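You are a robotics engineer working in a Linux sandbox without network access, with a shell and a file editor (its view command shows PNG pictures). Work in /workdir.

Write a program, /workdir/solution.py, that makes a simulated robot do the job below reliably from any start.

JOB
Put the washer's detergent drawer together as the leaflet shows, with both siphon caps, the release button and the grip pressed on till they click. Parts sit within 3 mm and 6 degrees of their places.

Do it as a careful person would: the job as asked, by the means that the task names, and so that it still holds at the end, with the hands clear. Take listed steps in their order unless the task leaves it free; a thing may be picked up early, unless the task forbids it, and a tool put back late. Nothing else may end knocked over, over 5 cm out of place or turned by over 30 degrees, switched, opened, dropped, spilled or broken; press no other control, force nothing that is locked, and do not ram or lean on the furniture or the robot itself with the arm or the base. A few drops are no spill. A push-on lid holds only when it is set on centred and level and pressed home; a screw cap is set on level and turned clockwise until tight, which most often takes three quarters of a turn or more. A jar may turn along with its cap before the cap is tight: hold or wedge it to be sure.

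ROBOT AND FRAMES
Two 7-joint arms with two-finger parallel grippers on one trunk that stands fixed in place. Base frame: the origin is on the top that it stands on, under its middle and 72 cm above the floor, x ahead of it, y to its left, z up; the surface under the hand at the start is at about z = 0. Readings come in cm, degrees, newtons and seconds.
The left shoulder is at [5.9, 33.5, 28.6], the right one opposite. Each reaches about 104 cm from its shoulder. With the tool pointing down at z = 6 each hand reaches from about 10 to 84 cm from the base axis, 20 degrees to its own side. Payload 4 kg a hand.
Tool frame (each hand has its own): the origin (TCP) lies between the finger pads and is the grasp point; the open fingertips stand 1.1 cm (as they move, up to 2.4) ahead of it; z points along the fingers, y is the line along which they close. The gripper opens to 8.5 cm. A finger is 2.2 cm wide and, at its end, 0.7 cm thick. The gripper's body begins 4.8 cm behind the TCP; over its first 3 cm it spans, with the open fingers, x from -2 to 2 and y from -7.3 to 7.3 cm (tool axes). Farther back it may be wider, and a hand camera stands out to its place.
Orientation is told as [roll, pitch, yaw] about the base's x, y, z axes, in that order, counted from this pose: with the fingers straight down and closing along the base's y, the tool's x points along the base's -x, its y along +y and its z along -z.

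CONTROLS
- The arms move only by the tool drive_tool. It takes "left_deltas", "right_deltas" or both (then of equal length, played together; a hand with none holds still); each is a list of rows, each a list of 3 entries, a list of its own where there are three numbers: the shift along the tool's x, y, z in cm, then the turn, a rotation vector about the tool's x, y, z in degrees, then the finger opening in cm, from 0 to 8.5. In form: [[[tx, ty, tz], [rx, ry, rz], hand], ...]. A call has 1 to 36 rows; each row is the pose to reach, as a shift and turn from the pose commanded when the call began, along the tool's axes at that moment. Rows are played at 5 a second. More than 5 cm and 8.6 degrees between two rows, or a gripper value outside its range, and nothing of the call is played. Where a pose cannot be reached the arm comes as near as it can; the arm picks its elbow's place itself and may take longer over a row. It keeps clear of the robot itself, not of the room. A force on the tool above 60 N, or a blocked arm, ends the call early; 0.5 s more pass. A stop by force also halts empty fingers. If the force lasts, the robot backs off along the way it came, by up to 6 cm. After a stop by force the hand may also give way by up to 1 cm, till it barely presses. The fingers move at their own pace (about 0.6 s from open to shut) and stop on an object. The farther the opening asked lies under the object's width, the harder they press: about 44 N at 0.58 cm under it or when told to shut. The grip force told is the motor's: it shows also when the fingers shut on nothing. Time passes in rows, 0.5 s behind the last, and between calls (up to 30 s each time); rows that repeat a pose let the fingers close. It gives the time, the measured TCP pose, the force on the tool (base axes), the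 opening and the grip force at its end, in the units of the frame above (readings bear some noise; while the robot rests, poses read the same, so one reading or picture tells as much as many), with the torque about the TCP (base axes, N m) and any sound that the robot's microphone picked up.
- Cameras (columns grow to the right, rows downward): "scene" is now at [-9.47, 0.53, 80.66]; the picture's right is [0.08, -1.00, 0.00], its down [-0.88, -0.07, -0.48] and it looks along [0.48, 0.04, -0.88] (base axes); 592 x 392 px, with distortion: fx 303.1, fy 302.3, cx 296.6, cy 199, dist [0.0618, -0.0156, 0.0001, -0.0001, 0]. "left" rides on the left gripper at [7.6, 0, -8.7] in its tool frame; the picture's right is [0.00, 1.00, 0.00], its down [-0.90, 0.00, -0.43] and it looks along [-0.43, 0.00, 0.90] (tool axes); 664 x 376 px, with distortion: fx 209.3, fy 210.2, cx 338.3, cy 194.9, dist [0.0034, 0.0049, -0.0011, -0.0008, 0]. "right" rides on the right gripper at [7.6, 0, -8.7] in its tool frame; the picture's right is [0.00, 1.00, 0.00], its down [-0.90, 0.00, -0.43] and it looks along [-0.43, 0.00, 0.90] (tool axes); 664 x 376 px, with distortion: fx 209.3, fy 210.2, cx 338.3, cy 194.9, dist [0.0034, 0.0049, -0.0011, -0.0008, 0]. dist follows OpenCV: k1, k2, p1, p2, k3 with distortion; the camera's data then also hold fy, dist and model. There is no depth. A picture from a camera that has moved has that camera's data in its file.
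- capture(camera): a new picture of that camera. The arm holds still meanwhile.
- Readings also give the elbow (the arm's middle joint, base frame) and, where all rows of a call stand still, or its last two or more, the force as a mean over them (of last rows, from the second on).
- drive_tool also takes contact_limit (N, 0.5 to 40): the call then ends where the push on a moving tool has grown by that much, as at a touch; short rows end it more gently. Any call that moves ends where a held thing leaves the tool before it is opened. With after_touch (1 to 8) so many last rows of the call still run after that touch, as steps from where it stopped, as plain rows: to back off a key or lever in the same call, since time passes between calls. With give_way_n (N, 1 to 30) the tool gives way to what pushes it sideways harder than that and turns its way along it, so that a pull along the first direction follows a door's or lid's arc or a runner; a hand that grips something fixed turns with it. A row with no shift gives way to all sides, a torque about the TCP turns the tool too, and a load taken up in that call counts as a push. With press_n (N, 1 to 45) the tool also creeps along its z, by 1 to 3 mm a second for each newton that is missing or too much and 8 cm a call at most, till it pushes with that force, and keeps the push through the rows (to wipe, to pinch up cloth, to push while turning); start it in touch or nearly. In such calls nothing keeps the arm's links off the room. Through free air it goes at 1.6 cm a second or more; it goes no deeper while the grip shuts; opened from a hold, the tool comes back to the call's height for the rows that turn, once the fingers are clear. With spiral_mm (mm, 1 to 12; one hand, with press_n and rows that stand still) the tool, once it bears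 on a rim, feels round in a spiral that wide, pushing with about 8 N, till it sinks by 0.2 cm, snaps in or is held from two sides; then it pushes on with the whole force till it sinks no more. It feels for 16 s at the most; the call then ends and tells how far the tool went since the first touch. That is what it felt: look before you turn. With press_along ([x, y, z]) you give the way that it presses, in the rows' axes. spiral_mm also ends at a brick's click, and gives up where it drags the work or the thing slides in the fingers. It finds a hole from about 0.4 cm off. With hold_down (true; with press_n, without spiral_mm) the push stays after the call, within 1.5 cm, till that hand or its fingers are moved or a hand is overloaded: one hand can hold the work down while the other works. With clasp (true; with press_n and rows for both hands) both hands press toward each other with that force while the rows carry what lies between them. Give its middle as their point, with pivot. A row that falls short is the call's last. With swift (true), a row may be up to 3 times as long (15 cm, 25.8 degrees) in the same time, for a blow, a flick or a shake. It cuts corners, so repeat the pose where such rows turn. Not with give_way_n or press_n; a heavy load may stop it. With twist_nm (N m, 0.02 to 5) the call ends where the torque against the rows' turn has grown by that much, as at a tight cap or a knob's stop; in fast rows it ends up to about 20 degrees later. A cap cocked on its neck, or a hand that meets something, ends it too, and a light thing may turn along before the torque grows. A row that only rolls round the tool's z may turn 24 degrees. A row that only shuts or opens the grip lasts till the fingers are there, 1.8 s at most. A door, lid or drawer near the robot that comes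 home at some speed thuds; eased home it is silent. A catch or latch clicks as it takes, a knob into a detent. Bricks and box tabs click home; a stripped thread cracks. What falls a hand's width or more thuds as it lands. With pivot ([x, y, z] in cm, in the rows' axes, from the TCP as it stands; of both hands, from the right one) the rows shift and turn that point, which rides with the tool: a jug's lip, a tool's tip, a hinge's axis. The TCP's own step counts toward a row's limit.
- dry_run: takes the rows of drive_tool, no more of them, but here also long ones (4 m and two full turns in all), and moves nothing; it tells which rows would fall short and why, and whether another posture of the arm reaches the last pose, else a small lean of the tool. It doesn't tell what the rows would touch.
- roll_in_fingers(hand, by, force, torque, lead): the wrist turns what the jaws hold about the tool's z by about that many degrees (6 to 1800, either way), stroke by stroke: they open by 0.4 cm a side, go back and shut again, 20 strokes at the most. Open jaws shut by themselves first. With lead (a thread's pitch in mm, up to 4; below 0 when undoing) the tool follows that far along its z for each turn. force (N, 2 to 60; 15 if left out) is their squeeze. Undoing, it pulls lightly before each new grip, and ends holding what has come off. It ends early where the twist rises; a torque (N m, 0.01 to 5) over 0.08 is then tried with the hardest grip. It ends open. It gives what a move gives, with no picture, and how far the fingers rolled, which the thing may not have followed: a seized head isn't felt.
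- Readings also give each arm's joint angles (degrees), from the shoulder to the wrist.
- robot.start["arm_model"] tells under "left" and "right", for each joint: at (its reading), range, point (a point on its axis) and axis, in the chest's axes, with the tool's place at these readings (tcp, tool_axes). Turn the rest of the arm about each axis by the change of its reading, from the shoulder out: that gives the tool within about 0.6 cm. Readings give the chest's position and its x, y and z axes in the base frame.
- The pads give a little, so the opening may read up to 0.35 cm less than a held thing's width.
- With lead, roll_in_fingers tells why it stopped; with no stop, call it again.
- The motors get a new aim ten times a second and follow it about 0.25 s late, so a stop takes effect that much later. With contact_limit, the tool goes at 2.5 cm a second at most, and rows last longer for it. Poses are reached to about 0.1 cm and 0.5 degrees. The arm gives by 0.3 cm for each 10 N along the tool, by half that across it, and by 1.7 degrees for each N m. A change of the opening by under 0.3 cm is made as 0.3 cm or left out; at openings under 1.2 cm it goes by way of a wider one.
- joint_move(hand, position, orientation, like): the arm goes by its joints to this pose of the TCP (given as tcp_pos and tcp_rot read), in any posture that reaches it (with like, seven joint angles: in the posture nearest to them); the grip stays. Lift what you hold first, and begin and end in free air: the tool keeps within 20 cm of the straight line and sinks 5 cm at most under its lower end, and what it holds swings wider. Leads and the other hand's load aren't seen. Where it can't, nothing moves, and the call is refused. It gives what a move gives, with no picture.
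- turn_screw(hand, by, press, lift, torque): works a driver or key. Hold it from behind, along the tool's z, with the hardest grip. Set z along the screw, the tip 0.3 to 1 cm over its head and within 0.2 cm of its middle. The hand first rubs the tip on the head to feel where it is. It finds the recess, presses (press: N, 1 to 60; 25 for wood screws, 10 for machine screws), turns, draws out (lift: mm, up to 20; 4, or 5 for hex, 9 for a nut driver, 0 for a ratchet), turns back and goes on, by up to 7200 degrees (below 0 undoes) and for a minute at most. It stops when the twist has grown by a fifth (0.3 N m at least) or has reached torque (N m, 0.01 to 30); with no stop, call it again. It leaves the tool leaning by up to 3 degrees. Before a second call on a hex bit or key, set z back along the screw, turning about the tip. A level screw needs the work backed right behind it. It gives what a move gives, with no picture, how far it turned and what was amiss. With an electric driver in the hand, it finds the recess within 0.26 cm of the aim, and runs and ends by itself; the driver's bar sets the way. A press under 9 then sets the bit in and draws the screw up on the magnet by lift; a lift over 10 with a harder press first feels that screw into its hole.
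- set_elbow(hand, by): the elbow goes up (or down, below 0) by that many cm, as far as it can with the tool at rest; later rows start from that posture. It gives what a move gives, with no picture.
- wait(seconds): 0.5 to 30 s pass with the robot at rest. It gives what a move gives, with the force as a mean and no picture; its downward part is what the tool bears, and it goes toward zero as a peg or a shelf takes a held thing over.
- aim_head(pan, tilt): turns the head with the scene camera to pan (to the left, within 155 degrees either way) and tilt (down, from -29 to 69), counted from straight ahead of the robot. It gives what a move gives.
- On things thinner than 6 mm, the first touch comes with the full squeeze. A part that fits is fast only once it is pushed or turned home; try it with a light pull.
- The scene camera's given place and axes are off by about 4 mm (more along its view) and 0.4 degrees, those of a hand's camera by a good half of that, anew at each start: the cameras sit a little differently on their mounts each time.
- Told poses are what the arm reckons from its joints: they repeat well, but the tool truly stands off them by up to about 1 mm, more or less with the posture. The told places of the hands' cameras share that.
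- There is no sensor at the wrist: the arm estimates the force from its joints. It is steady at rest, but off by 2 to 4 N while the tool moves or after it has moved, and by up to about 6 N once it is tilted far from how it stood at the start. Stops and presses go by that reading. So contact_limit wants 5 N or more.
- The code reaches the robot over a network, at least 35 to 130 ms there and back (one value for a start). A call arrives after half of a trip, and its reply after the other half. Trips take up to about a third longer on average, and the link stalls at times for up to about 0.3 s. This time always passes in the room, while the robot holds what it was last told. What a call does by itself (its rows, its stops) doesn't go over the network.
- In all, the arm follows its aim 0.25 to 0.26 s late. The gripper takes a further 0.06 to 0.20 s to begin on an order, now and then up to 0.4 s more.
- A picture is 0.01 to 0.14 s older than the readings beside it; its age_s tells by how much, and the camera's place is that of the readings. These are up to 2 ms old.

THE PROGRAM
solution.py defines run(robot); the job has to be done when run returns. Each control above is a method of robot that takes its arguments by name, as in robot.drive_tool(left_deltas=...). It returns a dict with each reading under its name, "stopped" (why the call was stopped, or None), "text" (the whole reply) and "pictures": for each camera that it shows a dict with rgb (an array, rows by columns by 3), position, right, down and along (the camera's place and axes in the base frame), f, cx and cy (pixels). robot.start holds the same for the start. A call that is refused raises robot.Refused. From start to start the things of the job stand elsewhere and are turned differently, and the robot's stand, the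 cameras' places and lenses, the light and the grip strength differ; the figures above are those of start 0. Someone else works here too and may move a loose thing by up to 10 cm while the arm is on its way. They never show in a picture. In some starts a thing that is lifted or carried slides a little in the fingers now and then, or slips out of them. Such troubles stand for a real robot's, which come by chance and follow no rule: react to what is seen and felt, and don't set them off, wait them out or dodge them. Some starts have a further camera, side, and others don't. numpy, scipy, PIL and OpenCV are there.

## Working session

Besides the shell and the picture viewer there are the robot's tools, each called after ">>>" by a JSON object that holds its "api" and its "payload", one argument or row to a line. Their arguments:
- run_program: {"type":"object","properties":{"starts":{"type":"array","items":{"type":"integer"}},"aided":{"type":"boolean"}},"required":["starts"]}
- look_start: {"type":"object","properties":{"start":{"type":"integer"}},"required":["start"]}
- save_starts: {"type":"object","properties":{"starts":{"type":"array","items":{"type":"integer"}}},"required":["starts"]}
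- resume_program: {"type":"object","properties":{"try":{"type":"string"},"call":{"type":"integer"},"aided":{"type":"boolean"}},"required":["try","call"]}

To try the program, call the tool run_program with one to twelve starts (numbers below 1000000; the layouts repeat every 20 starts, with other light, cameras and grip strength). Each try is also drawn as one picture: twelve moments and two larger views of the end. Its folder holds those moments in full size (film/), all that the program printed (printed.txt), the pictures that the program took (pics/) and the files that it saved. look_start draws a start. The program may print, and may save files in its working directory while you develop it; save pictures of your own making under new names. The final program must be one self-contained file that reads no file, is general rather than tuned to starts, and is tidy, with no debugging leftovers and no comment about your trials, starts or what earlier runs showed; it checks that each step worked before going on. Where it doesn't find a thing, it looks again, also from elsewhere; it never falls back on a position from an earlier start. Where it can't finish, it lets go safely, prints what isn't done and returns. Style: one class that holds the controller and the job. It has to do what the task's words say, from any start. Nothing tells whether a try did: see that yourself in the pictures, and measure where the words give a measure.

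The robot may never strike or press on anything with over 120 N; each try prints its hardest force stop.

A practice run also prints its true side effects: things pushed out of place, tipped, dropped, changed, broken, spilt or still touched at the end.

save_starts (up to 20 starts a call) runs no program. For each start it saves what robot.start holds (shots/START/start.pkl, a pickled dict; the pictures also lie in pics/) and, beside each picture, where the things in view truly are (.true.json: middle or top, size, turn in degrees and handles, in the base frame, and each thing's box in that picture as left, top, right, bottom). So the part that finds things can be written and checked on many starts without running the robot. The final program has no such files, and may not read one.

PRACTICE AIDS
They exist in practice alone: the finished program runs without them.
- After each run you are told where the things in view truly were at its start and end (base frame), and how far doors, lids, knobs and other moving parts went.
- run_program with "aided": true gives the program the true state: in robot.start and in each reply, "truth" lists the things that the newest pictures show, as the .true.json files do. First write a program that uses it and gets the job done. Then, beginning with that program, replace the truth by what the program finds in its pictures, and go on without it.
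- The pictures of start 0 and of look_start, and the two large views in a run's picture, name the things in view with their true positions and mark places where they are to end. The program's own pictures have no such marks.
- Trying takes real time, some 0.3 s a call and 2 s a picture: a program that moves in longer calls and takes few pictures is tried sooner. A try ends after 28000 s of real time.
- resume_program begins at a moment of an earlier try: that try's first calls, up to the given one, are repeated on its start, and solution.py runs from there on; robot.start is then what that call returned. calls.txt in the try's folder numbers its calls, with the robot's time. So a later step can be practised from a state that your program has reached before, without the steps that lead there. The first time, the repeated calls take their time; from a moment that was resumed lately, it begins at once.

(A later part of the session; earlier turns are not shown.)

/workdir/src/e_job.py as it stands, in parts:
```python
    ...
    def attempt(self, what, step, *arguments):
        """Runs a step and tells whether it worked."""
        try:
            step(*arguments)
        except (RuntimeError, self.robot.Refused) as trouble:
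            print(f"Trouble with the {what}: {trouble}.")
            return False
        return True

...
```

View /workdir/tmp/capzoom.png

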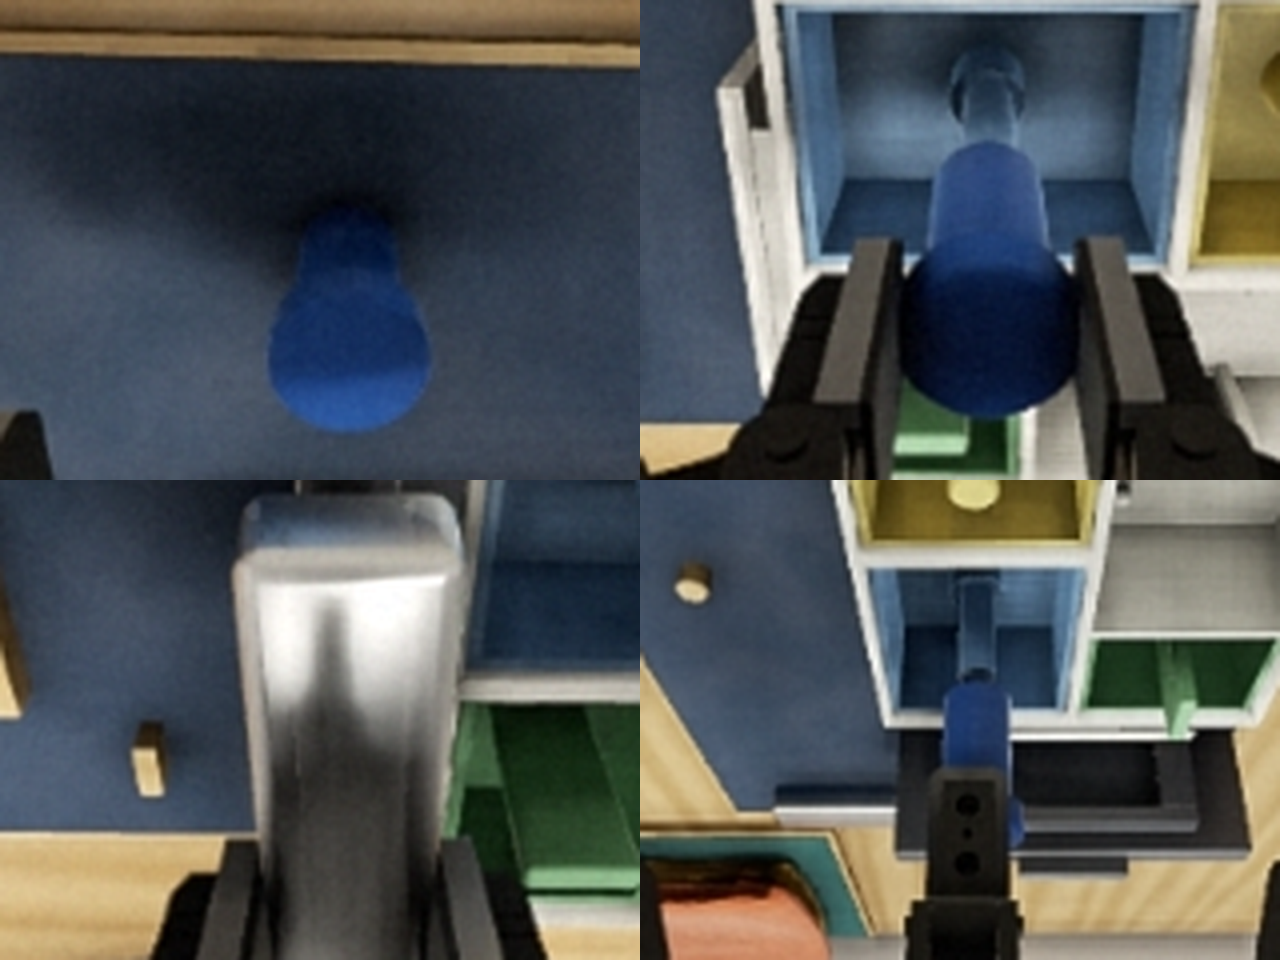

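```bash
cd /workdir && paste <(sed -n 76,95p runs/039_start85/calls.txt) <(sed -n 76,95p runs/039_start86/calls.txt) <(sed -n 76,95p runs/039_start87/calls.txt) <(sed -n 116,135p runs/039_start85/calls.txt); cat dev/hooks.py; cat dev/build.sh; cat tmp/t_grip.py; grep -l "slipped" runs/*/printed.txt | while read f; do echo $f $(grep -h "^Trouble.*slipped" $f | sed 's/Trouble with the //; s/: it slipped.*/;/'); done
```

```text
76 140.2 s drive_tool	76 142.8 s drive_tool	76 142.9 s drive_tool	116 217.6 s drive_tool
77 140.3 s capture	77 142.9 s capture	77 143.0 s capture	117 221.2 s drive_tool
78 142.7 s drive_tool	78 145.1 s drive_tool	78 145.2 s drive_tool	118 222.2 s drive_tool
79 143.5 s drive_tool	79 145.9 s drive_tool	79 146.0 s drive_tool	119 222.2 s capture
80 145.9 s drive_tool	80 148.3 s drive_tool	80 148.4 s drive_tool	120 225.4 s drive_tool
81 147.7 s drive_tool	81 149.9 s drive_tool	81 150.2 s drive_tool	121 226.2 s drive_tool
82 148.6 s drive_tool	82 151.1 s drive_tool	82 151.4 s drive_tool	122 228.6 s drive_tool
83 149.8 s drive_tool	83 152.4 s drive_tool	83 152.8 s drive_tool	123 230.3 s drive_tool
84 151.4 s drive_tool	84 153.8 s drive_tool	84 155.5 s drive_tool	124 231.5 s drive_tool
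85 152.4 s drive_tool	85 154.8 s drive_tool	85 158.3 s drive_tool	125 232.7 s drive_tool
86 153.2 s drive_tool	86 155.6 s drive_tool	86 158.4 s capture	126 234.1 s drive_tool
87 157.6 s joint_move	87 160.1 s joint_move	87 158.5 s capture	127 235.1 s drive_tool
88 158.8 s drive_tool	88 161.2 s drive_tool	88 160.2 s drive_tool	128 235.9 s drive_tool
89 159.6 s drive_tool	89 162.1 s drive_tool	89 162.1 s drive_tool	129 243.3 s joint_move
90 160.5 s joint_move	90 162.9 s joint_move	90 162.2 s capture	130 244.4 s drive_tool
91 163.4 s drive_tool	91 166.0 s drive_tool	91 162.3 s capture	131 245.2 s drive_tool
92 165.6 s drive_tool	92 168.0 s drive_tool	92 163.9 s drive_tool	132 246.1 s joint_move
93 165.7 s capture	93 168.1 s capture	93 165.4 s drive_tool	133 248.9 s drive_tool
94 167.2 s drive_tool	94 169.7 s drive_tool	94 168.1 s drive_tool	134 251.7 s drive_tool
95 167.3 s capture	95 169.7 s capture	95 169.5 s drive_tool	135 251.8 s capture


# ---- development hooks
import pickle, time
class Recorder:
    def __init__(s, robot):
        s.r, s.log, s.Refused, s.start = robot, [], robot.Refused, robot.start
        s.keep('start', {}, robot.start)
    def keep(s, name, kw, out):
        o = {k: v for k, v in out.items() if k not in ('pictures', 'arm_model')}
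        if name == 'capture':
            o['pictures'] = {c: {**{k: v for k, v in p.items() if k != 'rgb'}, 'png': cv2.imencode('.png', p['rgb'])[1]} for c, p in out['pictures'].items()}
        s.log.append((name, kw, o))
    def __getattr__(s, name):
        def call(**kw):
            try: out = getattr(s.r, name)(**kw)
            except s.Refused as e:
                NOTES.append('      #%d REFUSED %s %s' % (len(s.log) - 1, name, {k: v if isinstance(v, str) else np.round(v).tolist() for k, v in kw.items() if 'deltas' not in k})); raise
            s.keep(name, kw, out); return out
        return call
NOTES = []
def note(s, *a):
    NOTES.append('%5.1f #%d ' % (s.state['time_s'], len(s.robot.log) - 1) + ' '.join(np.array2string(np.asarray(x), precision=2, suppress_small=True) if isinstance(x, (float, np.ndarray, list)) else str(x) for x in a))
def hook(name, after):
    f = getattr(Assembler, name)
    def g(s, *a, **k):
        try: out = f(s, *a, **k)
        except RuntimeError as e:
            note(s, name, 'RAISED', e); raise
        after(s, out, *a); return out
    setattr(Assembler, name, g)
hook('locate', lambda s, o, p, v: note(s, 'locate', p.name, len(v), p.match, None if p.pose is None else to_step(p.pose)))
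hook('measure_held', lambda s, o, p: note(s, 'held', p.name, p.match, p.slide, 'body', s.body.match, 'off', to_step(inv(s.seat(p)) @ p.pose)))
hook('fit_together', lambda s, o, p, pv, pl, v: pl is not HELD_PLAY and note(s, 'check', p.name, p.match, to_step(inv(s.seat(p)) @ p.pose)))
hook('feel', lambda s, o, h, t, *a: note(s, 'feel', o, (s.tool(h) - t)[:3, 3], s.state.get('heard') or ''))
hook('search', lambda s, o, p: note(s, 'search', p.name, p.match, float(p.support), 'middle', placed(p.pose, p.shape.middle), 'up', p.pose[:3, 2], 'x', p.pose[:3, 0], 'spot', s.spot[:2]))
hook('plan_handover', lambda s, o, p: note(s, 'handover cost', o[0], 'width', o[2], 'hold', o[1][:3, 3], o[1][:3, 2], o[1][:3, 1], 'pinch', p.grasp[:3, 2], p.grasp[:3, 1]))
hook('recover', lambda s, o, p: note(s, 'recovered', p.name))
hook('press', lambda s, o, p: note(s, 'pressed', p.name))
hook('get_ready', lambda s, o: note(s, 'mounts', *[to_step(m) for m in s.mount.values()]))
hook('put_on', lambda s, o, p: note(s, '== done', p.name))
CASES = []
_search = Assembler.search
def search(s, part):
    known = {p.name: (None if p.pose is None else p.pose.copy(), p.seated) for p in [s.body] + s.parts}
    seen = []; look = s.look; s.look = lambda h: (seen.append(look(h)), seen[-1])[1]
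    try: _search(s, part)
    finally:
        del s.look
        CASES.append(dict(name=part.name, known=known, found=part.pose, mount=dict(s.mount), views=[dict(hand=v.hand, lens={**{k: x for k, x in v.lens.items() if k != 'rgb'}, 'png': cv2.imencode('.png', v.lens['rgb'])[1]}, pose=v.pose, told=v.told, grippers=v.grippers) for v in seen]))
        pickle.dump(CASES, open('cases.pkl', 'wb'))
Assembler.search = search
def run(robot):
    rec = Recorder(robot); t = time.process_time()
    try: Assembler(rec).run()
    finally:
        pickle.dump(rec.log, open('log.pkl', 'wb')); open('notes.txt', 'w').write('\n'.join(NOTES) + '\n')
        n = {}
        for l in NOTES:
            if ' held ' in l: k = l.split(' held ')[1][:4]; n[k] = n.get(k, -2) + 1
        print('cpu %.0f' % (time.process_time() - t), 'pecks', {k: v for k, v in n.items() if v})
#!/bin/bash
# build.sh [extra files]: final program, plus development hooks if given
cd /workdir; cat src/a_head.py src/b_motion.py src/c_vision.py <(echo) src/d_find.py src/e_job.py "$@" > solution.py; python3 -c "import ast;ast.parse(open('solution.py').read())"; wc -l solution.py
def assemble(s):
    s.free_hands()
    for p in s.parts[:-1]: p.seated = True; s.body.colour += ', ' + p.colour.split(', ')[0]
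    loc = s.locate; s.locate = lambda p, v: p.seated or loc(p, v)
    s.get_ready(); s.place(s.body, s.body.pose)
    part = s.parts[-1]; part.pose = None
    for k in range(7):
        if s.attempt(part.name, s.put_on, part): break
        part.pose = None
Assembler.assemble = assemble
hook('plan_drag', lambda s, o, p: note(s, 'drag', o[0][:3, 3], o[0][:3, 2], o[1]))
hook('holds', lambda s, o, h, p: note(s, 'holds', h, o[0][0], o[0][2]))
runs/017_start21/printed.txt
runs/018_start21/printed.txt liquid gate;
runs/021_start22/printed.txt liquid gate; outlet grid;
runs/027_start102/printed.txt outlet grid;
runs/027_start104/printed.txt release button;
runs/029_start103/printed.txt front;
runs/029_start106/printed.txt liquid gate; liquid gate;
runs/034_start103/printed.txt liquid gate; front;
runs/034_start110/printed.txt release button;
runs/036_start72/printed.txt grip;
runs/036_start74/printed.txt liquid gate;
runs/036_start75/printed.txt front;
runs/039_start85/printed.txt prewash insert; prewash insert;
runs/039_start86/printed.txt prewash insert;
runs/039_start91/printed.txt bleach insert;
```

```bash
cd /workdir && echo >> src/b_motion.py && dev/build.sh && diff tmp/solution_v3.py solution.py; python3 -m pyflakes solution.py 2>&1 | head; python3 -m pycodestyle --max-line-length=100 solution.py 2>&1 | head; awk 'length>100' solution.py | wc -l; grep -n -B2 -A1 "# -----" solution.py; grep -n -i "start [0-9]\|trial\|debug\|TODO\|pickle\|truth" solution.py; python3 - <<'E'
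import ast,re
s=open('/workdir/solution.py').read(); t=ast.parse(s)
names=[n.name for n in ast.walk(t) if isinstance(n,ast.FunctionDef)]+[x.id for n in t.body if isinstance(n,ast.Assign) for g in n.targets for x in ast.walk(g) if isinstance(x,ast.Name)]
print('used once only:',[n for n in names if len(re.findall(r'\b'+n+r'\b',s))<2])
E
```

```text
1260 solution.py
574a575
> 
python3.13: No module named pyflakes
python3.13: No module named pycodestyle
0
318-                other.pose = None if self.body.pose is None else self.seat(other)
319-
320:    # ---------------------------------------------------------------- moving
321-
--
451-        self.drive(hand, above)
452-
453:    # ---------------------------------------------------------------- planning
454-
--
574-        return plan
575-
576:    # ---------------------------------------------------------------- pictures
577-
--
687-        return offsets, np.clip((peaks[at] - 5) / 20, 0, 1), glare[0] - glare[1]
688-
689:    # ---------------------------------------------------------------- measuring
690-
--
779-            view.pose = view.told @ self.mount[view.hand]
780-
781:    # ---------------------------------------------------------------- finding
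782-
--
1035-        self.fit(views, free)
1036-
1037:    # ---------------------------------------------------------------- the job
1038-
used once only: ['__init__']
```

>>> {"api": "run_program", "payload": {
  "starts": [97,98,99,113,114,115,116,117,118,119,120,121]
}}

```text
start 97: the program ran to its end; ended at 419 s after 299 calls; force stops 0; side effects: none; picture: runs/040_start97/film.png
truly, at the start (base frame, cm): softener insert middle [40.7, 30.5, 3.7], turned -90.0 degrees; bleach insert middle [40.7, 13.0, 3.7], turned -90.0 degrees; prewash insert middle [40.7, -16.5, 4.0], turned -90.0 degrees; liquid gate middle [30.5, -14.0, 4.2], turned -90.0 degrees; outlet grid middle [30.5, -20.0, 4.2], turned -90.0 degrees; dispenser front middle [26.3, 33.0, 4.7], turned -90.0 degrees; blue siphon cap middle [41.0, 21.5, 3.3], turned -90.0 degrees; yellow siphon cap middle [41.0, 4.8, 3.3], turned -90.0 degrees; release button middle [21.5, -17.0, 2.5], turned -90.0 degrees; dispenser grip middle [36.5, 40.0, 1.8], turned -90.0 degrees; detergent drawer leaflet middle [57.5, 10.0, 13.3], turned -90.0 degrees; dispenser body middle [27.0, 14.0, 3.4], turned -90.0 degrees; blue work board middle [31.5, 10.0, 1.1], turned -90.0 degrees; blue sun tee middle [52.6, -38.2, 3.5], its own corners (two of the hem, then the upper outer ends) [[43.5, -35.9, 0.5], [61.7, -34.0, 0.6], [57.6, -37.5, 0.5], [48.8, -39.4, 0.5]], the middle of its top edge [59.1, -41.2, 1.5], 19% lying open; laundry tray middle [52.5, -37.0, 2.5], turned 180.0 degrees; folded orange tee middle [53.5, 56.5, 4.0], turned -89.0 degrees
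truly, at the end (base frame, cm): softener insert middle [30.5, 19.9, 4.1], turned -90.0 degrees; bleach insert middle [30.5, 11.9, 4.1], turned -90.0 degrees; prewash insert middle [23.7, 21.5, 4.4], turned -90.0 degrees; liquid gate middle [23.7, 12.9, 4.6], turned -90.0 degrees; outlet grid middle [23.7, 6.0, 4.6], turned -90.0 degrees; dispenser front middle [27.1, 25.7, 4.9], turned -90.0 degrees; blue siphon cap middle [30.5, 19.9, 5.7], turned -89.0 degrees; yellow siphon cap middle [30.5, 11.9, 5.7], turned -88.0 degrees; release button middle [30.5, 5.5, 5.5], turned -90.0 degrees; dispenser grip middle [27.1, 26.3, 8.5], turned -89.0 degrees; dispenser body middle [27.1, 14.0, 3.4], turned -90.0 degrees; blue work board middle [31.5, 10.0, 1.1], turned -90.0 degrees; detergent drawer leaflet middle [57.5, 10.0, 13.3], turned -90.0 degrees; folded orange tee middle [53.5, 56.5, 4.0], turned -89.0 degrees; blue sun tee middle [52.6, -38.2, 3.5], its own corners (two of the hem, then the upper outer ends) [[43.5, -35.9, 0.5], [61.7, -34.0, 0.6], [57.6, -37.5, 0.5], [48.8, -39.4, 0.5]], the middle of its top edge [59.1, -41.2, 1.5], 19% lying open; folded yellow tee middle [54.5, 56.9, 1.9], turned -91.0 degrees
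The drawer is put together.

start 98: the program ran to its end; ended at 434 s after 310 calls; force stops 0; side effects: none; picture: runs/040_start98/film.png
truly, at the start (base frame, cm): softener insert middle [40.7, 30.5, 3.7], turned -90.0 degrees; bleach insert middle [40.7, 13.0, 3.7], turned -90.0 degrees; prewash insert middle [40.7, -16.5, 4.0], turned -90.0 degrees; liquid gate middle [30.5, -14.0, 4.2], turned -90.0 degrees; outlet grid middle [30.5, -20.0, 4.2], turned -90.0 degrees; dispenser front middle [26.3, 33.0, 4.7], turned -90.0 degrees; blue siphon cap middle [41.0, 21.5, 3.3], turned -90.0 degrees; yellow siphon cap middle [41.0, 4.8, 3.3], turned -90.0 degrees; release button middle [21.5, -17.0, 2.5], turned -90.0 degrees; dispenser grip middle [36.5, 40.0, 1.8], turned -90.0 degrees; detergent drawer leaflet middle [57.5, 10.0, 13.3], turned -90.0 degrees; dispenser body middle [27.0, 14.0, 3.4], turned -90.0 degrees; blue work board middle [31.5, 10.0, 1.1], turned -90.0 degrees; blue sun tee middle [52.6, -38.2, 3.5], its own corners (two of the hem, then the upper outer ends) [[43.5, -35.9, 0.5], [61.7, -34.0, 0.6], [57.6, -37.5, 0.5], [48.8, -39.4, 0.5]], the middle of its top edge [59.1, -41.2, 1.5], 19% lying open; laundry tray middle [52.5, -37.0, 2.5], turned 180.0 degrees
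truly, at the end (base frame, cm): softener insert middle [30.5, 19.9, 4.1], turned -90.0 degrees; bleach insert middle [30.6, 11.8, 4.1], turned -90.0 degrees; prewash insert middle [23.6, 21.5, 4.4], turned -90.0 degrees; liquid gate middle [23.7, 12.9, 4.6], turned -90.0 degrees; outlet grid middle [23.8, 5.9, 4.6], turned -90.0 degrees; dispenser front middle [27.1, 25.7, 4.9], turned -90.0 degrees; blue siphon cap middle [30.5, 19.9, 5.7], turned -89.0 degrees; yellow siphon cap middle [30.6, 11.8, 5.7], turned -88.0 degrees; release button middle [30.6, 5.4, 5.5], turned -90.0 degrees; dispenser grip middle [27.1, 26.3, 8.5], turned -89.0 degrees; dispenser body middle [27.1, 13.9, 3.4], turned -90.0 degrees; blue work board middle [31.5, 10.0, 1.1], turned -90.0 degrees; detergent drawer leaflet middle [57.5, 10.0, 13.3], turned -90.0 degrees; folded orange tee middle [53.5, 56.5, 4.0], turned -89.0 degrees; blue sun tee middle [52.6, -38.2, 3.5], its own corners (two of the hem, then the upper outer ends) [[43.5, -35.9, 0.5], [61.7, -34.0, 0.6], [57.6, -37.5, 0.5], [48.8, -39.4, 0.5]], the middle of its top edge [59.1, -41.2, 1.5], 19% lying open; folded yellow tee middle [54.5, 56.9, 1.9], turned -91.0 degrees
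The drawer is put together.

start 99: the program ran to its end; ended at 431 s after 291 calls; force stops 0; side effects: none; picture: runs/040_start99/film.png
truly, at the start (base frame, cm): softener insert middle [40.7, 30.5, 3.7], turned -90.0 degrees; bleach insert middle [40.7, 13.0, 3.7], turned -90.0 degrees; prewash insert middle [40.7, -16.5, 4.0], turned -90.0 degrees; liquid gate middle [30.5, -14.0, 4.2], turned -90.0 degrees; outlet grid middle [30.5, -20.0, 4.2], turned -90.0 degrees; dispenser front middle [26.3, 33.0, 4.7], turned -90.0 degrees; blue siphon cap middle [41.0, 21.5, 3.3], turned -90.0 degrees; yellow siphon cap middle [41.0, 4.8, 3.3], turned -90.0 degrees; release button middle [21.5, -17.0, 2.5], turned -90.0 degrees; dispenser grip middle [36.5, 40.0, 1.8], turned -90.0 degrees; blue sun tee middle [52.7, -38.1, 3.5], its own corners (two of the hem, then the upper outer ends) [[43.5, -35.9, 0.5], [61.7, -34.0, 0.6], [57.6, -37.5, 0.5], [48.8, -39.3, 0.5]], the middle of its top edge [59.1, -41.1, 1.5], 19% lying open; laundry tray middle [52.5, -37.0, 2.5], turned -180.0 degrees; detergent drawer leaflet middle [57.5, 10.0, 13.3], turned -90.0 degrees; dispenser body middle [27.0, 14.0, 3.4], turned -90.0 degrees; blue work board middle [31.5, 10.0, 1.1], turned -90.0 degrees
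truly, at the end (base frame, cm): softener insert middle [30.5, 19.9, 4.1], turned -90.0 degrees; bleach insert middle [30.5, 11.9, 4.1], turned -90.0 degrees; prewash insert middle [23.6, 21.5, 4.4], turned -89.0 degrees; liquid gate middle [23.7, 13.0, 4.6], turned -90.0 degrees; outlet grid middle [23.7, 6.0, 4.6], turned -90.0 degrees; dispenser front middle [27.1, 25.8, 4.9], turned -90.0 degrees; blue siphon cap middle [30.5, 19.9, 5.7], turned -90.0 degrees; yellow siphon cap middle [30.5, 11.9, 5.7], turned -88.0 degrees; release button middle [30.5, 5.5, 5.5], turned -91.0 degrees; dispenser grip middle [27.1, 26.4, 8.5], turned -90.0 degrees; dispenser body middle [27.1, 14.0, 3.4], turned -90.0 degrees; blue work board middle [31.5, 10.0, 1.1], turned -90.0 degrees; detergent drawer leaflet middle [57.5, 10.0, 13.3], turned -90.0 degrees; folded orange tee middle [53.5, 56.6, 4.0], turned -89.0 degrees; blue sun tee middle [52.7, -38.1, 3.5], its own corners (two of the hem, then the upper outer ends) [[43.5, -35.9, 0.5], [61.7, -34.0, 0.6], [57.6, -37.5, 0.5], [48.8, -39.3, 0.5]], the middle of its top edge [59.1, -41.1, 1.5], 19% lying open; folded yellow tee middle [54.5, 57.0, 1.9], turned -91.0 degrees
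The drawer is put together.

start 113: the program ran to its end; ended at 515 s after 351 calls; force stops 0; side effects: none; picture: runs/040_start113/film.png
truly, at the start (base frame, cm): softener insert middle [40.7, 30.5, 3.7], turned -90.0 degrees; bleach insert middle [40.7, 13.0, 3.7], turned -90.0 degrees; prewash insert middle [40.7, -16.5, 4.0], turned -90.0 degrees; liquid gate middle [30.5, -14.0, 4.2], turned -90.0 degrees; outlet grid middle [30.5, -20.0, 4.2], turned -90.0 degrees; dispenser front middle [26.3, 33.0, 4.7], turned -90.0 degrees; blue siphon cap middle [41.0, 21.5, 3.3], turned -90.0 degrees; yellow siphon cap middle [41.0, 4.8, 3.3], turned -90.0 degrees; release button middle [21.5, -17.0, 2.5], turned -90.0 degrees; dispenser grip middle [36.5, 40.0, 1.8], turned -90.0 degrees; detergent drawer leaflet middle [57.6, 10.4, 13.3], turned -89.0 degrees; dispenser body middle [27.0, 14.0, 3.4], turned -90.0 degrees; blue sun tee middle [52.7, -38.1, 3.5], its own corners (two of the hem, then the upper outer ends) [[43.5, -35.9, 0.5], [61.7, -34.0, 0.6], [57.6, -37.5, 0.5], [48.8, -39.3, 0.5]], the middle of its top edge [59.1, -41.1, 1.5], 19% lying open; blue work board middle [31.5, 10.0, 1.1], turned -90.0 degrees; laundry tray middle [52.5, -37.0, 2.5], turned -180.0 degrees; folded orange tee middle [53.5, 56.6, 4.0], turned -89.0 degrees
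truly, at the end (base frame, cm): softener insert middle [30.6, 19.9, 4.1], turned -90.0 degrees; bleach insert middle [30.4, 11.9, 4.1], turned -90.0 degrees; prewash insert middle [23.7, 21.5, 4.4], turned -90.0 degrees; liquid gate middle [23.7, 13.0, 4.6], turned -90.0 degrees; outlet grid middle [23.7, 6.0, 4.6], turned -90.0 degrees; dispenser front middle [27.2, 25.7, 4.9], turned -90.0 degrees; blue siphon cap middle [30.6, 19.9, 5.7], turned -91.0 degrees; yellow siphon cap middle [30.4, 11.9, 5.7], turned -88.0 degrees; release button middle [30.5, 5.4, 5.5], turned -91.0 degrees; dispenser grip middle [27.2, 26.3, 8.5], turned -89.0 degrees; dispenser body middle [27.1, 14.0, 3.4], turned -90.0 degrees; blue work board middle [31.5, 10.0, 1.1], turned -90.0 degrees; detergent drawer leaflet middle [57.6, 10.4, 13.3], turned -89.0 degrees; folded orange tee middle [53.5, 56.6, 4.0], turned -89.0 degrees; blue sun tee middle [52.7, -38.1, 3.5], its own corners (two of the hem, then the upper outer ends) [[43.5, -35.9, 0.5], [61.7, -34.0, 0.6], [57.6, -37.5, 0.5], [48.8, -39.3, 0.5]], the middle of its top edge [59.1, -41.1, 1.5], 19% lying open; folded yellow tee middle [54.5, 57.0, 1.9], turned -91.0 degrees
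Trouble with the front: it slipped out of the left hand.
The drawer is put together.

start 114: the program ran to its end; ended at 430 s after 294 calls; force stops 0; side effects: none; picture: runs/040_start114/film.png
truly, at the start (base frame, cm): softener insert middle [40.7, 30.5, 3.7], turned -90.0 degrees; bleach insert middle [40.7, 13.0, 3.7], turned -90.0 degrees; prewash insert middle [40.7, -16.5, 4.0], turned -90.0 degrees; liquid gate middle [30.5, -14.0, 4.2], turned -90.0 degrees; outlet grid middle [30.5, -20.0, 4.2], turned -90.0 degrees; dispenser front middle [26.3, 33.0, 4.7], turned -90.0 degrees; blue siphon cap middle [41.0, 21.5, 3.3], turned -90.0 degrees; yellow siphon cap middle [41.0, 4.8, 3.3], turned -90.0 degrees; release button middle [21.5, -17.0, 2.5], turned -90.0 degrees; dispenser grip middle [36.5, 40.0, 1.8], turned -90.0 degrees; detergent drawer leaflet middle [57.5, 10.3, 13.3], turned -89.0 degrees; dispenser body middle [27.0, 14.0, 3.4], turned -90.0 degrees; blue work board middle [31.5, 10.0, 1.1], turned -90.0 degrees
truly, at the end (base frame, cm): softener insert middle [30.5, 19.9, 4.1], turned -90.0 degrees; bleach insert middle [30.4, 11.9, 4.1], turned -90.0 degrees; prewash insert middle [23.7, 21.6, 4.4], turned -90.0 degrees; liquid gate middle [23.6, 13.0, 4.6], turned -90.0 degrees; outlet grid middle [23.6, 6.0, 4.6], turned -90.0 degrees; dispenser front middle [27.1, 25.8, 4.9], turned -90.0 degrees; blue siphon cap middle [30.5, 19.9, 5.7], turned -90.0 degrees; yellow siphon cap middle [30.4, 11.9, 5.7], turned -89.0 degrees; release button middle [30.5, 5.5, 5.5], turned -89.0 degrees; dispenser grip middle [27.1, 26.3, 8.5], turned -89.0 degrees; dispenser body middle [27.0, 14.0, 3.4],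 turned -90.0 degrees; blue work board middle [31.5, 10.0, 1.1], turned -90.0 degrees; detergent drawer leaflet middle [57.5, 10.3, 13.3], turned -89.0 degrees; folded orange tee middle [53.5, 56.6, 4.0], turned -89.0 degrees; blue sun tee middle [52.7, -38.1, 3.5], its own corners (two of the hem, then the upper outer ends) [[43.5, -35.9, 0.5], [61.7, -34.0, 0.6], [57.6, -37.5, 0.5], [48.8, -39.3, 0.5]], the middle of its top edge [59.1, -41.1, 1.5], 19% lying open; folded yellow tee middle [54.5, 57.0, 1.9], turned -91.0 degrees
The drawer is put together.

start 115: the program ran to its end; ended at 427 s after 299 calls; force stops 0; side effects: none; picture: runs/040_start115/film.png
truly, at the start (base frame, cm): softener insert middle [40.7, 30.5, 3.7], turned -90.0 degrees; bleach insert middle [40.7, 13.0, 3.7], turned -90.0 degrees; prewash insert middle [40.7, -16.5, 4.0], turned -90.0 degrees; liquid gate middle [30.5, -14.0, 4.2], turned -90.0 degrees; outlet grid middle [30.5, -20.0, 4.2], turned -90.0 degrees; dispenser front middle [26.3, 33.0, 4.7], turned -90.0 degrees; blue siphon cap middle [41.0, 21.5, 3.3], turned -90.0 degrees; yellow siphon cap middle [41.0, 4.8, 3.3], turned -90.0 degrees; release button middle [21.5, -17.0, 2.5], turned -90.0 degrees; dispenser grip middle [36.5, 40.0, 1.8], turned -90.0 degrees; detergent drawer leaflet middle [57.5, 8.6, 13.3], turned -89.0 degrees; dispenser body middle [27.0, 14.0, 3.4], turned -90.0 degrees; blue work board middle [31.5, 10.0, 1.1], turned -90.0 degrees; blue sun tee middle [52.6, -38.2, 3.5], its own corners (two of the hem, then the upper outer ends) [[43.5, -35.9, 0.5], [61.7, -34.0, 0.6], [57.6, -37.5, 0.5], [48.8, -39.4, 0.5]], the middle of its top edge [59.1, -41.2,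 1.5], 19% lying open; laundry tray middle [52.5, -37.0, 2.5], turned 180.0 degrees
truly, at the end (base frame, cm): softener insert middle [30.5, 19.8, 4.1], turned -90.0 degrees; bleach insert middle [30.5, 11.9, 4.1], turned -90.0 degrees; prewash insert middle [23.7, 21.5, 4.4], turned -90.0 degrees; liquid gate middle [23.6, 12.9, 4.6], turned -90.0 degrees; outlet grid middle [23.7, 6.0, 4.6], turned -90.0 degrees; dispenser front middle [27.0, 25.7, 4.9], turned -90.0 degrees; blue siphon cap middle [30.5, 19.8, 5.7], turned -90.0 degrees; yellow siphon cap middle [30.5, 11.9, 5.7], turned -90.0 degrees; release button middle [30.5, 5.4, 5.5], turned -89.0 degrees; dispenser grip middle [27.0, 26.3, 8.5], turned -90.0 degrees; dispenser body middle [27.1, 13.9, 3.4], turned -90.0 degrees; blue work board middle [31.5, 10.0, 1.1], turned -90.0 degrees; detergent drawer leaflet middle [57.5, 8.6, 13.3], turned -89.0 degrees; folded orange tee middle [53.5, 56.5, 4.0], turned -89.0 degrees; blue sun tee middle [52.6, -38.2, 3.5], its own corners (two of the hem, then the upper outer ends) [[43.5, -35.9, 0.5], [61.7, -34.0, 0.6], [57.6, -37.5, 0.5], [48.8, -39.4, 0.5]], the middle of its top edge [59.1, -41.2, 1.5], 19% lying open; folded yellow tee middle [54.5, 56.9, 1.9], turned -91.0 degrees
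The drawer is put together.

start 116: the program ran to its end; ended at 531 s after 342 calls; force stops 0; side effects: none; picture: runs/040_start116/film.png
truly, at the start (base frame, cm): softener insert middle [40.7, 30.5, 3.7], turned -90.0 degrees; bleach insert middle [40.7, 13.0, 3.7], turned -90.0 degrees; prewash insert middle [40.7, -16.5, 4.0], turned -90.0 degrees; liquid gate middle [30.5, -14.0, 4.2], turned -90.0 degrees; outlet grid middle [30.5, -20.0, 4.2], turned -90.0 degrees; dispenser front middle [26.3, 33.0, 4.7], turned -90.0 degrees; blue siphon cap middle [41.0, 21.5, 3.3], turned -90.0 degrees; yellow siphon cap middle [41.0, 4.8, 3.3], turned -90.0 degrees; release button middle [21.5, -17.0, 2.5], turned -90.0 degrees; dispenser grip middle [36.5, 40.0, 1.8], turned -90.0 degrees; detergent drawer leaflet middle [57.5, 10.0, 13.3], turned -90.0 degrees; dispenser body middle [27.0, 14.0, 3.4], turned -90.0 degrees; blue work board middle [31.5, 10.0, 1.1], turned -90.0 degrees; blue sun tee middle [52.6, -38.2, 3.5], its own corners (two of the hem, then the upper outer ends) [[43.5, -35.9, 0.5], [61.7, -34.0, 0.6], [57.6, -37.5, 0.5], [48.8, -39.4, 0.5]], the middle of its top edge [59.1, -41.2, 1.5], 19% lying open; laundry tray middle [52.5, -37.0, 2.5], turned 180.0 degrees
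truly, at the end (base frame, cm): softener insert middle [30.5, 19.9, 4.1], turned -90.0 degrees; bleach insert middle [30.6, 11.8, 4.1], turned -90.0 degrees; prewash insert middle [23.7, 21.5, 4.4], turned -90.0 degrees; liquid gate middle [23.6, 13.0, 4.6], turned -90.0 degrees; outlet grid middle [23.7, 6.0, 4.6], turned -90.0 degrees; dispenser front middle [27.1, 25.8, 4.9], turned -90.0 degrees; blue siphon cap middle [30.5, 19.9, 5.7], turned -90.0 degrees; yellow siphon cap middle [30.6, 11.8, 5.7], turned -89.0 degrees; release button middle [30.5, 5.5, 5.5], turned -96.0 degrees; dispenser grip middle [27.1, 26.3, 8.5], turned -89.0 degrees; dispenser body middle [27.1, 14.0, 3.4], turned -90.0 degrees; blue work board middle [31.5, 10.0, 1.1], turned -90.0 degrees; detergent drawer leaflet middle [57.5, 10.0, 13.3], turned -90.0 degrees; folded orange tee middle [53.5, 56.5, 4.0], turned -89.0 degrees; blue sun tee middle [52.6, -38.2, 3.5], its own corners (two of the hem, then the upper outer ends) [[43.5, -35.9, 0.5], [61.7, -34.0, 0.6], [57.6, -37.5, 0.5], [48.8, -39.4, 0.5]], the middle of its top edge [59.1, -41.2, 1.5], 19% lying open; folded yellow tee middle [54.5, 56.9, 1.9], turned -91.0 degrees
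Trouble with the release button: it slipped out of the left hand.
The drawer is put together.

start 117: the program ran to its end; ended at 491 s after 337 calls; force stops 0; side effects: none; picture: runs/040_start117/film.png
truly, at the start (base frame, cm): softener insert middle [40.7, 30.5, 3.7], turned -90.0 degrees; bleach insert middle [40.7, 13.0, 3.7], turned -90.0 degrees; prewash insert middle [40.7, -16.5, 4.0], turned -90.0 degrees; liquid gate middle [30.5, -14.0, 4.2], turned -90.0 degrees; outlet grid middle [30.5, -20.0, 4.2], turned -90.0 degrees; dispenser front middle [26.3, 33.0, 4.7], turned -90.0 degrees; blue siphon cap middle [41.0, 21.5, 3.3], turned -90.0 degrees; yellow siphon cap middle [41.0, 4.8, 3.3], turned -90.0 degrees; release button middle [21.5, -17.0, 2.5], turned -90.0 degrees; dispenser grip middle [36.5, 40.0, 1.8], turned -90.0 degrees; detergent drawer leaflet middle [57.5, 10.0, 13.3], turned -90.0 degrees; dispenser body middle [27.0, 14.0, 3.4], turned -90.0 degrees; blue work board middle [31.5, 10.0, 1.1], turned -90.0 degrees; blue sun tee middle [52.6, -38.2, 3.5], its own corners (two of the hem, then the upper outer ends) [[43.5, -35.9, 0.5], [61.7, -34.0, 0.6], [57.6, -37.5, 0.5], [48.8, -39.4, 0.5]], the middle of its top edge [59.1, -41.2, 1.5], 19% lying open; laundry tray middle [52.5, -37.0, 2.5], turned 180.0 degrees
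truly, at the end (base frame, cm): softener insert middle [30.5, 19.9, 4.1], turned -90.0 degrees; bleach insert middle [30.5, 12.0, 4.1], turned -90.0 degrees; prewash insert middle [23.7, 21.6, 4.4], turned -90.0 degrees; liquid gate middle [23.6, 13.0, 4.6], turned -90.0 degrees; outlet grid middle [23.6, 6.0, 4.6], turned -90.0 degrees; dispenser front middle [27.2, 25.8, 4.9], turned -90.0 degrees; blue siphon cap middle [30.5, 19.9, 5.7], turned -91.0 degrees; yellow siphon cap middle [30.5, 12.0, 5.7], turned -89.0 degrees; release button middle [30.5, 5.5, 5.5], turned -92.0 degrees; dispenser grip middle [27.2, 26.4, 8.5], turned -90.0 degrees; dispenser body middle [27.1, 14.0, 3.4], turned -90.0 degrees; blue work board middle [31.5, 10.0, 1.1], turned -90.0 degrees; detergent drawer leaflet middle [57.5, 10.0, 13.3], turned -90.0 degrees; folded orange tee middle [53.5, 56.5, 4.0], turned -89.0 degrees; blue sun tee middle [52.6, -38.2, 3.5], its own corners (two of the hem, then the upper outer ends) [[43.5, -35.9, 0.5], [61.7, -34.0, 0.6], [57.6, -37.5, 0.5], [48.8, -39.4, 0.5]], the middle of its top edge [59.1, -41.2, 1.5], 19% lying open; folded yellow tee middle [54.5, 56.9, 1.9], turned -91.0 degrees
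The drawer is put together.

start 118: the program ran to its end; ended at 446 s after 308 calls; force stops 0; side effects: none; picture: runs/040_start118/film.png
truly, at the start (base frame, cm): softener insert middle [40.7, 30.5, 3.7], turned -90.0 degrees; bleach insert middle [40.7, 13.0, 3.7], turned -90.0 degrees; prewash insert middle [40.7, -16.5, 4.0], turned -90.0 degrees; liquid gate middle [30.5, -14.0, 4.2], turned -90.0 degrees; outlet grid middle [30.5, -20.0, 4.2], turned -90.0 degrees; dispenser front middle [26.3, 33.0, 4.7], turned -90.0 degrees; blue siphon cap middle [41.0, 21.5, 3.3], turned -90.0 degrees; yellow siphon cap middle [41.0, 4.8, 3.3], turned -90.0 degrees; release button middle [21.5, -17.0, 2.5], turned -90.0 degrees; dispenser grip middle [36.5, 40.0, 1.8], turned -90.0 degrees; detergent drawer leaflet middle [57.5, 10.0, 13.3], turned -90.0 degrees; dispenser body middle [27.0, 14.0, 3.4], turned -90.0 degrees; blue work board middle [31.5, 10.0, 1.1], turned -90.0 degrees; folded orange tee middle [53.5, 56.6, 4.0], turned -89.0 degrees; blue sun tee middle [52.7, -38.1, 3.5], its own corners (two of the hem, then the upper outer ends) [[43.5, -35.9, 0.5], [61.7, -34.0, 0.6], [57.6, -37.5, 0.5], [48.8, -39.3, 0.5]], the middle of its top edge [59.1, -41.1, 1.5], 19% lying open; laundry tray middle [52.5, -37.0, 2.5], turned -180.0 degrees
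truly, at the end (base frame, cm): softener insert middle [30.5, 19.9, 4.1], turned -90.0 degrees; bleach insert middle [30.6, 11.9, 4.1], turned -90.0 degrees; prewash insert middle [23.7, 21.5, 4.4], turned -90.0 degrees; liquid gate middle [23.7, 12.9, 4.6], turned -90.0 degrees; outlet grid middle [23.7, 5.9, 4.6], turned -90.0 degrees; dispenser front middle [27.1, 25.7, 4.9], turned -90.0 degrees; blue siphon cap middle [30.5, 19.9, 5.7], turned -90.0 degrees; yellow siphon cap middle [30.6, 11.9, 5.7], turned -80.0 degrees; release button middle [30.5, 5.5, 5.5], turned -90.0 degrees; dispenser grip middle [27.1, 26.2, 8.6], turned -89.0 degrees; dispenser body middle [27.1, 14.0, 3.4], turned -90.0 degrees; blue work board middle [31.5, 10.0, 1.1], turned -90.0 degrees; detergent drawer leaflet middle [57.5, 10.0, 13.3], turned -90.0 degrees; folded orange tee middle [53.5, 56.6, 4.0], turned -89.0 degrees; blue sun tee middle [52.7, -38.1, 3.5], its own corners (two of the hem, then the upper outer ends) [[43.5, -35.9, 0.5], [61.7, -34.0, 0.6], [57.6, -37.5, 0.5], [48.8, -39.3, 0.5]], the middle of its top edge [59.1, -41.1, 1.5], 19% lying open; folded yellow tee middle [54.5, 57.0, 1.9], turned -91.0 degrees
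The drawer is put together.

start 119: the program ran to its end; ended at 449 s after 305 calls; force stops 0; side effects: none; picture: runs/040_start119/film.png
truly, at the start (base frame, cm): softener insert middle [40.7, 30.5, 3.7], turned -90.0 degrees; bleach insert middle [40.7, 13.0, 3.7], turned -90.0 degrees; prewash insert middle [40.7, -16.5, 4.0], turned -90.0 degrees; liquid gate middle [30.5, -14.0, 4.2], turned -90.0 degrees; outlet grid middle [30.5, -20.0, 4.2], turned -90.0 degrees; dispenser front middle [26.3, 33.0, 4.7], turned -90.0 degrees; blue siphon cap middle [41.0, 21.5, 3.3], turned -90.0 degrees; yellow siphon cap middle [41.0, 4.8, 3.3], turned -90.0 degrees; release button middle [21.5, -17.0, 2.5], turned -90.0 degrees; dispenser grip middle [36.5, 40.0, 1.8], turned -90.0 degrees; detergent drawer leaflet middle [57.5, 10.0, 13.3], turned -90.0 degrees; dispenser body middle [27.0, 14.0, 3.4], turned -90.0 degrees; blue sun tee middle [52.6, -38.2, 3.5], its own corners (two of the hem, then the upper outer ends) [[43.5, -35.9, 0.5], [61.7, -34.0, 0.6], [57.6, -37.5, 0.5], [48.8, -39.4, 0.5]], the middle of its top edge [59.1, -41.2, 1.5], 19% lying open; blue work board middle [31.5, 10.0, 1.1], turned -90.0 degrees; laundry tray middle [52.5, -37.0, 2.5], turned 180.0 degrees; folded orange tee middle [53.5, 56.5, 4.0], turned -89.0 degrees
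truly, at the end (base frame, cm): softener insert middle [30.4, 19.9, 4.1], turned -90.0 degrees; bleach insert middle [30.5, 11.9, 4.1], turned -90.0 degrees; prewash insert middle [23.7, 21.5, 4.4], turned -90.0 degrees; liquid gate middle [23.6, 12.9, 4.6], turned -90.0 degrees; outlet grid middle [23.7, 6.0, 4.6], turned -90.0 degrees; dispenser front middle [27.1, 25.7, 4.9], turned -90.0 degrees; blue siphon cap middle [30.4, 19.9, 5.7], turned -89.0 degrees; yellow siphon cap middle [30.5, 11.9, 5.7], turned -88.0 degrees; release button middle [30.5, 5.4, 5.5], turned -92.0 degrees; dispenser grip middle [27.1, 26.2, 8.6], turned -89.0 degrees; dispenser body middle [27.1, 13.9, 3.4], turned -90.0 degrees; blue work board middle [31.5, 10.0, 1.1], turned -90.0 degrees; detergent drawer leaflet middle [57.5, 10.0, 13.3], turned -90.0 degrees; folded orange tee middle [53.5, 56.5, 4.0], turned -89.0 degrees; blue sun tee middle [52.6, -38.2, 3.5], its own corners (two of the hem, then the upper outer ends) [[43.5, -35.9, 0.5], [61.7, -34.0, 0.6], [57.6, -37.5, 0.5], [48.8, -39.4, 0.5]], the middle of its top edge [59.1, -41.2, 1.5], 19% lying open; folded yellow tee middle [54.5, 56.9, 1.9], turned -91.0 degrees
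The drawer is put together.

start 120: the program ran to its end; ended at 436 s after 303 calls; force stops 0; side effects: none; picture: runs/040_start120/film.png
truly, at the start (base frame, cm): softener insert middle [40.7, 30.5, 3.7], turned -90.0 degrees; bleach insert middle [40.7, 13.0, 3.7], turned -90.0 degrees; prewash insert middle [40.7, -16.5, 4.0], turned -90.0 degrees; liquid gate middle [30.5, -14.0, 4.2], turned -90.0 degrees; outlet grid middle [30.5, -20.0, 4.2], turned -90.0 degrees; dispenser front middle [26.3, 33.0, 4.7], turned -90.0 degrees; blue siphon cap middle [41.0, 21.5, 3.3], turned -90.0 degrees; yellow siphon cap middle [41.0, 4.8, 3.3], turned -90.0 degrees; release button middle [21.5, -17.0, 2.5], turned -90.0 degrees; dispenser grip middle [36.5, 40.0, 1.8], turned -90.0 degrees; detergent drawer leaflet middle [57.5, 12.3, 13.3], turned -89.0 degrees; blue sun tee middle [52.6, -38.2, 3.5], its own corners (two of the hem, then the upper outer ends) [[43.5, -35.9, 0.5], [61.7, -34.0, 0.6], [57.6, -37.5, 0.5], [48.8, -39.4, 0.5]], the middle of its top edge [59.1, -41.2, 1.5], 19% lying open; dispenser body middle [27.0, 14.0, 3.4], turned -90.0 degrees; blue work board middle [31.5, 10.0, 1.1], turned -90.0 degrees; laundry tray middle [52.5, -37.0, 2.5], turned 180.0 degrees; folded orange tee middle [53.5, 56.5, 4.0], turned -89.0 degrees
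truly, at the end (base frame, cm): softener insert middle [30.5, 19.9, 4.1], turned -90.0 degrees; bleach insert middle [30.6, 12.0, 4.1], turned -90.0 degrees; prewash insert middle [23.7, 21.6, 4.4], turned -90.0 degrees; liquid gate middle [23.7, 13.0, 4.6], turned -90.0 degrees; outlet grid middle [23.7, 6.0, 4.6], turned -90.0 degrees; dispenser front middle [27.2, 25.7, 4.9], turned -90.0 degrees; blue siphon cap middle [30.5, 19.9, 5.7], turned -90.0 degrees; yellow siphon cap middle [30.6, 12.0, 5.7], turned -89.0 degrees; release button middle [30.5, 5.5, 5.5], turned -90.0 degrees; dispenser grip middle [27.2, 26.3, 8.6], turned -89.0 degrees; dispenser body middle [27.1, 14.0, 3.4], turned -90.0 degrees; blue work board middle [31.5, 10.0, 1.1], turned -90.0 degrees; detergent drawer leaflet middle [57.5, 12.3, 13.3], turned -89.0 degrees; folded orange tee middle [53.5, 56.5, 4.0], turned -89.0 degrees; blue sun tee middle [52.6, -38.2, 3.5], its own corners (two of the hem, then the upper outer ends) [[43.5, -35.9, 0.5], [61.7, -34.0, 0.6], [57.6, -37.5, 0.5], [48.8, -39.4, 0.5]], the middle of its top edge [59.1, -41.2, 1.5], 19% lying open; folded yellow tee middle [54.5, 56.9, 1.9], turned -91.0 degrees
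The drawer is put together.

start 121: the program ran to its end; ended at 446 s after 299 calls; force stops 0; side effects: none; picture: runs/040_start121/film.png
truly, at the start (base frame, cm): softener insert middle [40.7, 30.5, 3.7], turned -90.0 degrees; bleach insert middle [40.7, 13.0, 3.7], turned -90.0 degrees; prewash insert middle [40.7, -16.5, 4.0], turned -90.0 degrees; liquid gate middle [30.5, -14.0, 4.2], turned -90.0 degrees; outlet grid middle [30.5, -20.0, 4.2], turned -90.0 degrees; dispenser front middle [26.3, 33.0, 4.7], turned -90.0 degrees; blue siphon cap middle [41.0, 21.5, 3.3], turned -90.0 degrees; yellow siphon cap middle [41.0, 4.8, 3.3], turned -90.0 degrees; release button middle [21.5, -17.0, 2.5], turned -90.0 degrees; dispenser grip middle [36.5, 40.0, 1.8], turned -90.0 degrees; detergent drawer leaflet middle [57.4, 13.8, 13.3], turned -90.0 degrees; dispenser body middle [27.0, 14.0, 3.4], turned -90.0 degrees; blue work board middle [31.5, 10.0, 1.1], turned -90.0 degrees; blue sun tee middle [52.7, -38.1, 3.5], its own corners (two of the hem, then the upper outer ends) [[43.5, -35.9, 0.5], [61.7, -34.0, 0.6], [57.6, -37.5, 0.5], [48.8, -39.3, 0.5]], the middle of its top edge [59.1, -41.1, 1.5], 19% lying open; laundry tray middle [52.5, -37.0, 2.5], turned -180.0 degrees
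truly, at the end (base frame, cm): softener insert middle [30.5, 19.8, 4.1], turned -90.0 degrees; bleach insert middle [30.5, 12.0, 4.1], turned -90.0 degrees; prewash insert middle [23.7, 21.5, 4.4], turned -90.0 degrees; liquid gate middle [23.6, 13.0, 4.6], turned -90.0 degrees; outlet grid middle [23.6, 6.0, 4.6], turned -90.0 degrees; dispenser front middle [27.1, 25.7, 4.9], turned -90.0 degrees; blue siphon cap middle [30.5, 19.8, 5.7], turned -90.0 degrees; yellow siphon cap middle [30.5, 12.0, 5.7], turned -88.0 degrees; release button middle [30.5, 5.5, 5.5], turned -90.0 degrees; dispenser grip middle [27.1, 26.2, 8.6], turned -90.0 degrees; dispenser body middle [27.1, 14.0, 3.4], turned -90.0 degrees; blue work board middle [31.5, 10.0, 1.1], turned -90.0 degrees; detergent drawer leaflet middle [57.4, 13.8, 13.3], turned -90.0 degrees; folded orange tee middle [53.5, 56.6, 4.0], turned -89.0 degrees; blue sun tee middle [52.7, -38.1, 3.5], its own corners (two of the hem, then the upper outer ends) [[43.5, -35.9, 0.5], [61.7, -34.0, 0.6], [57.6, -37.5, 0.5], [48.8, -39.3, 0.5]], the middle of its top edge [59.1, -41.1, 1.5], 19% lying open; folded yellow tee middle [54.5, 57.0, 1.9], turned -91.0 degrees
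The drawer is put together.
```

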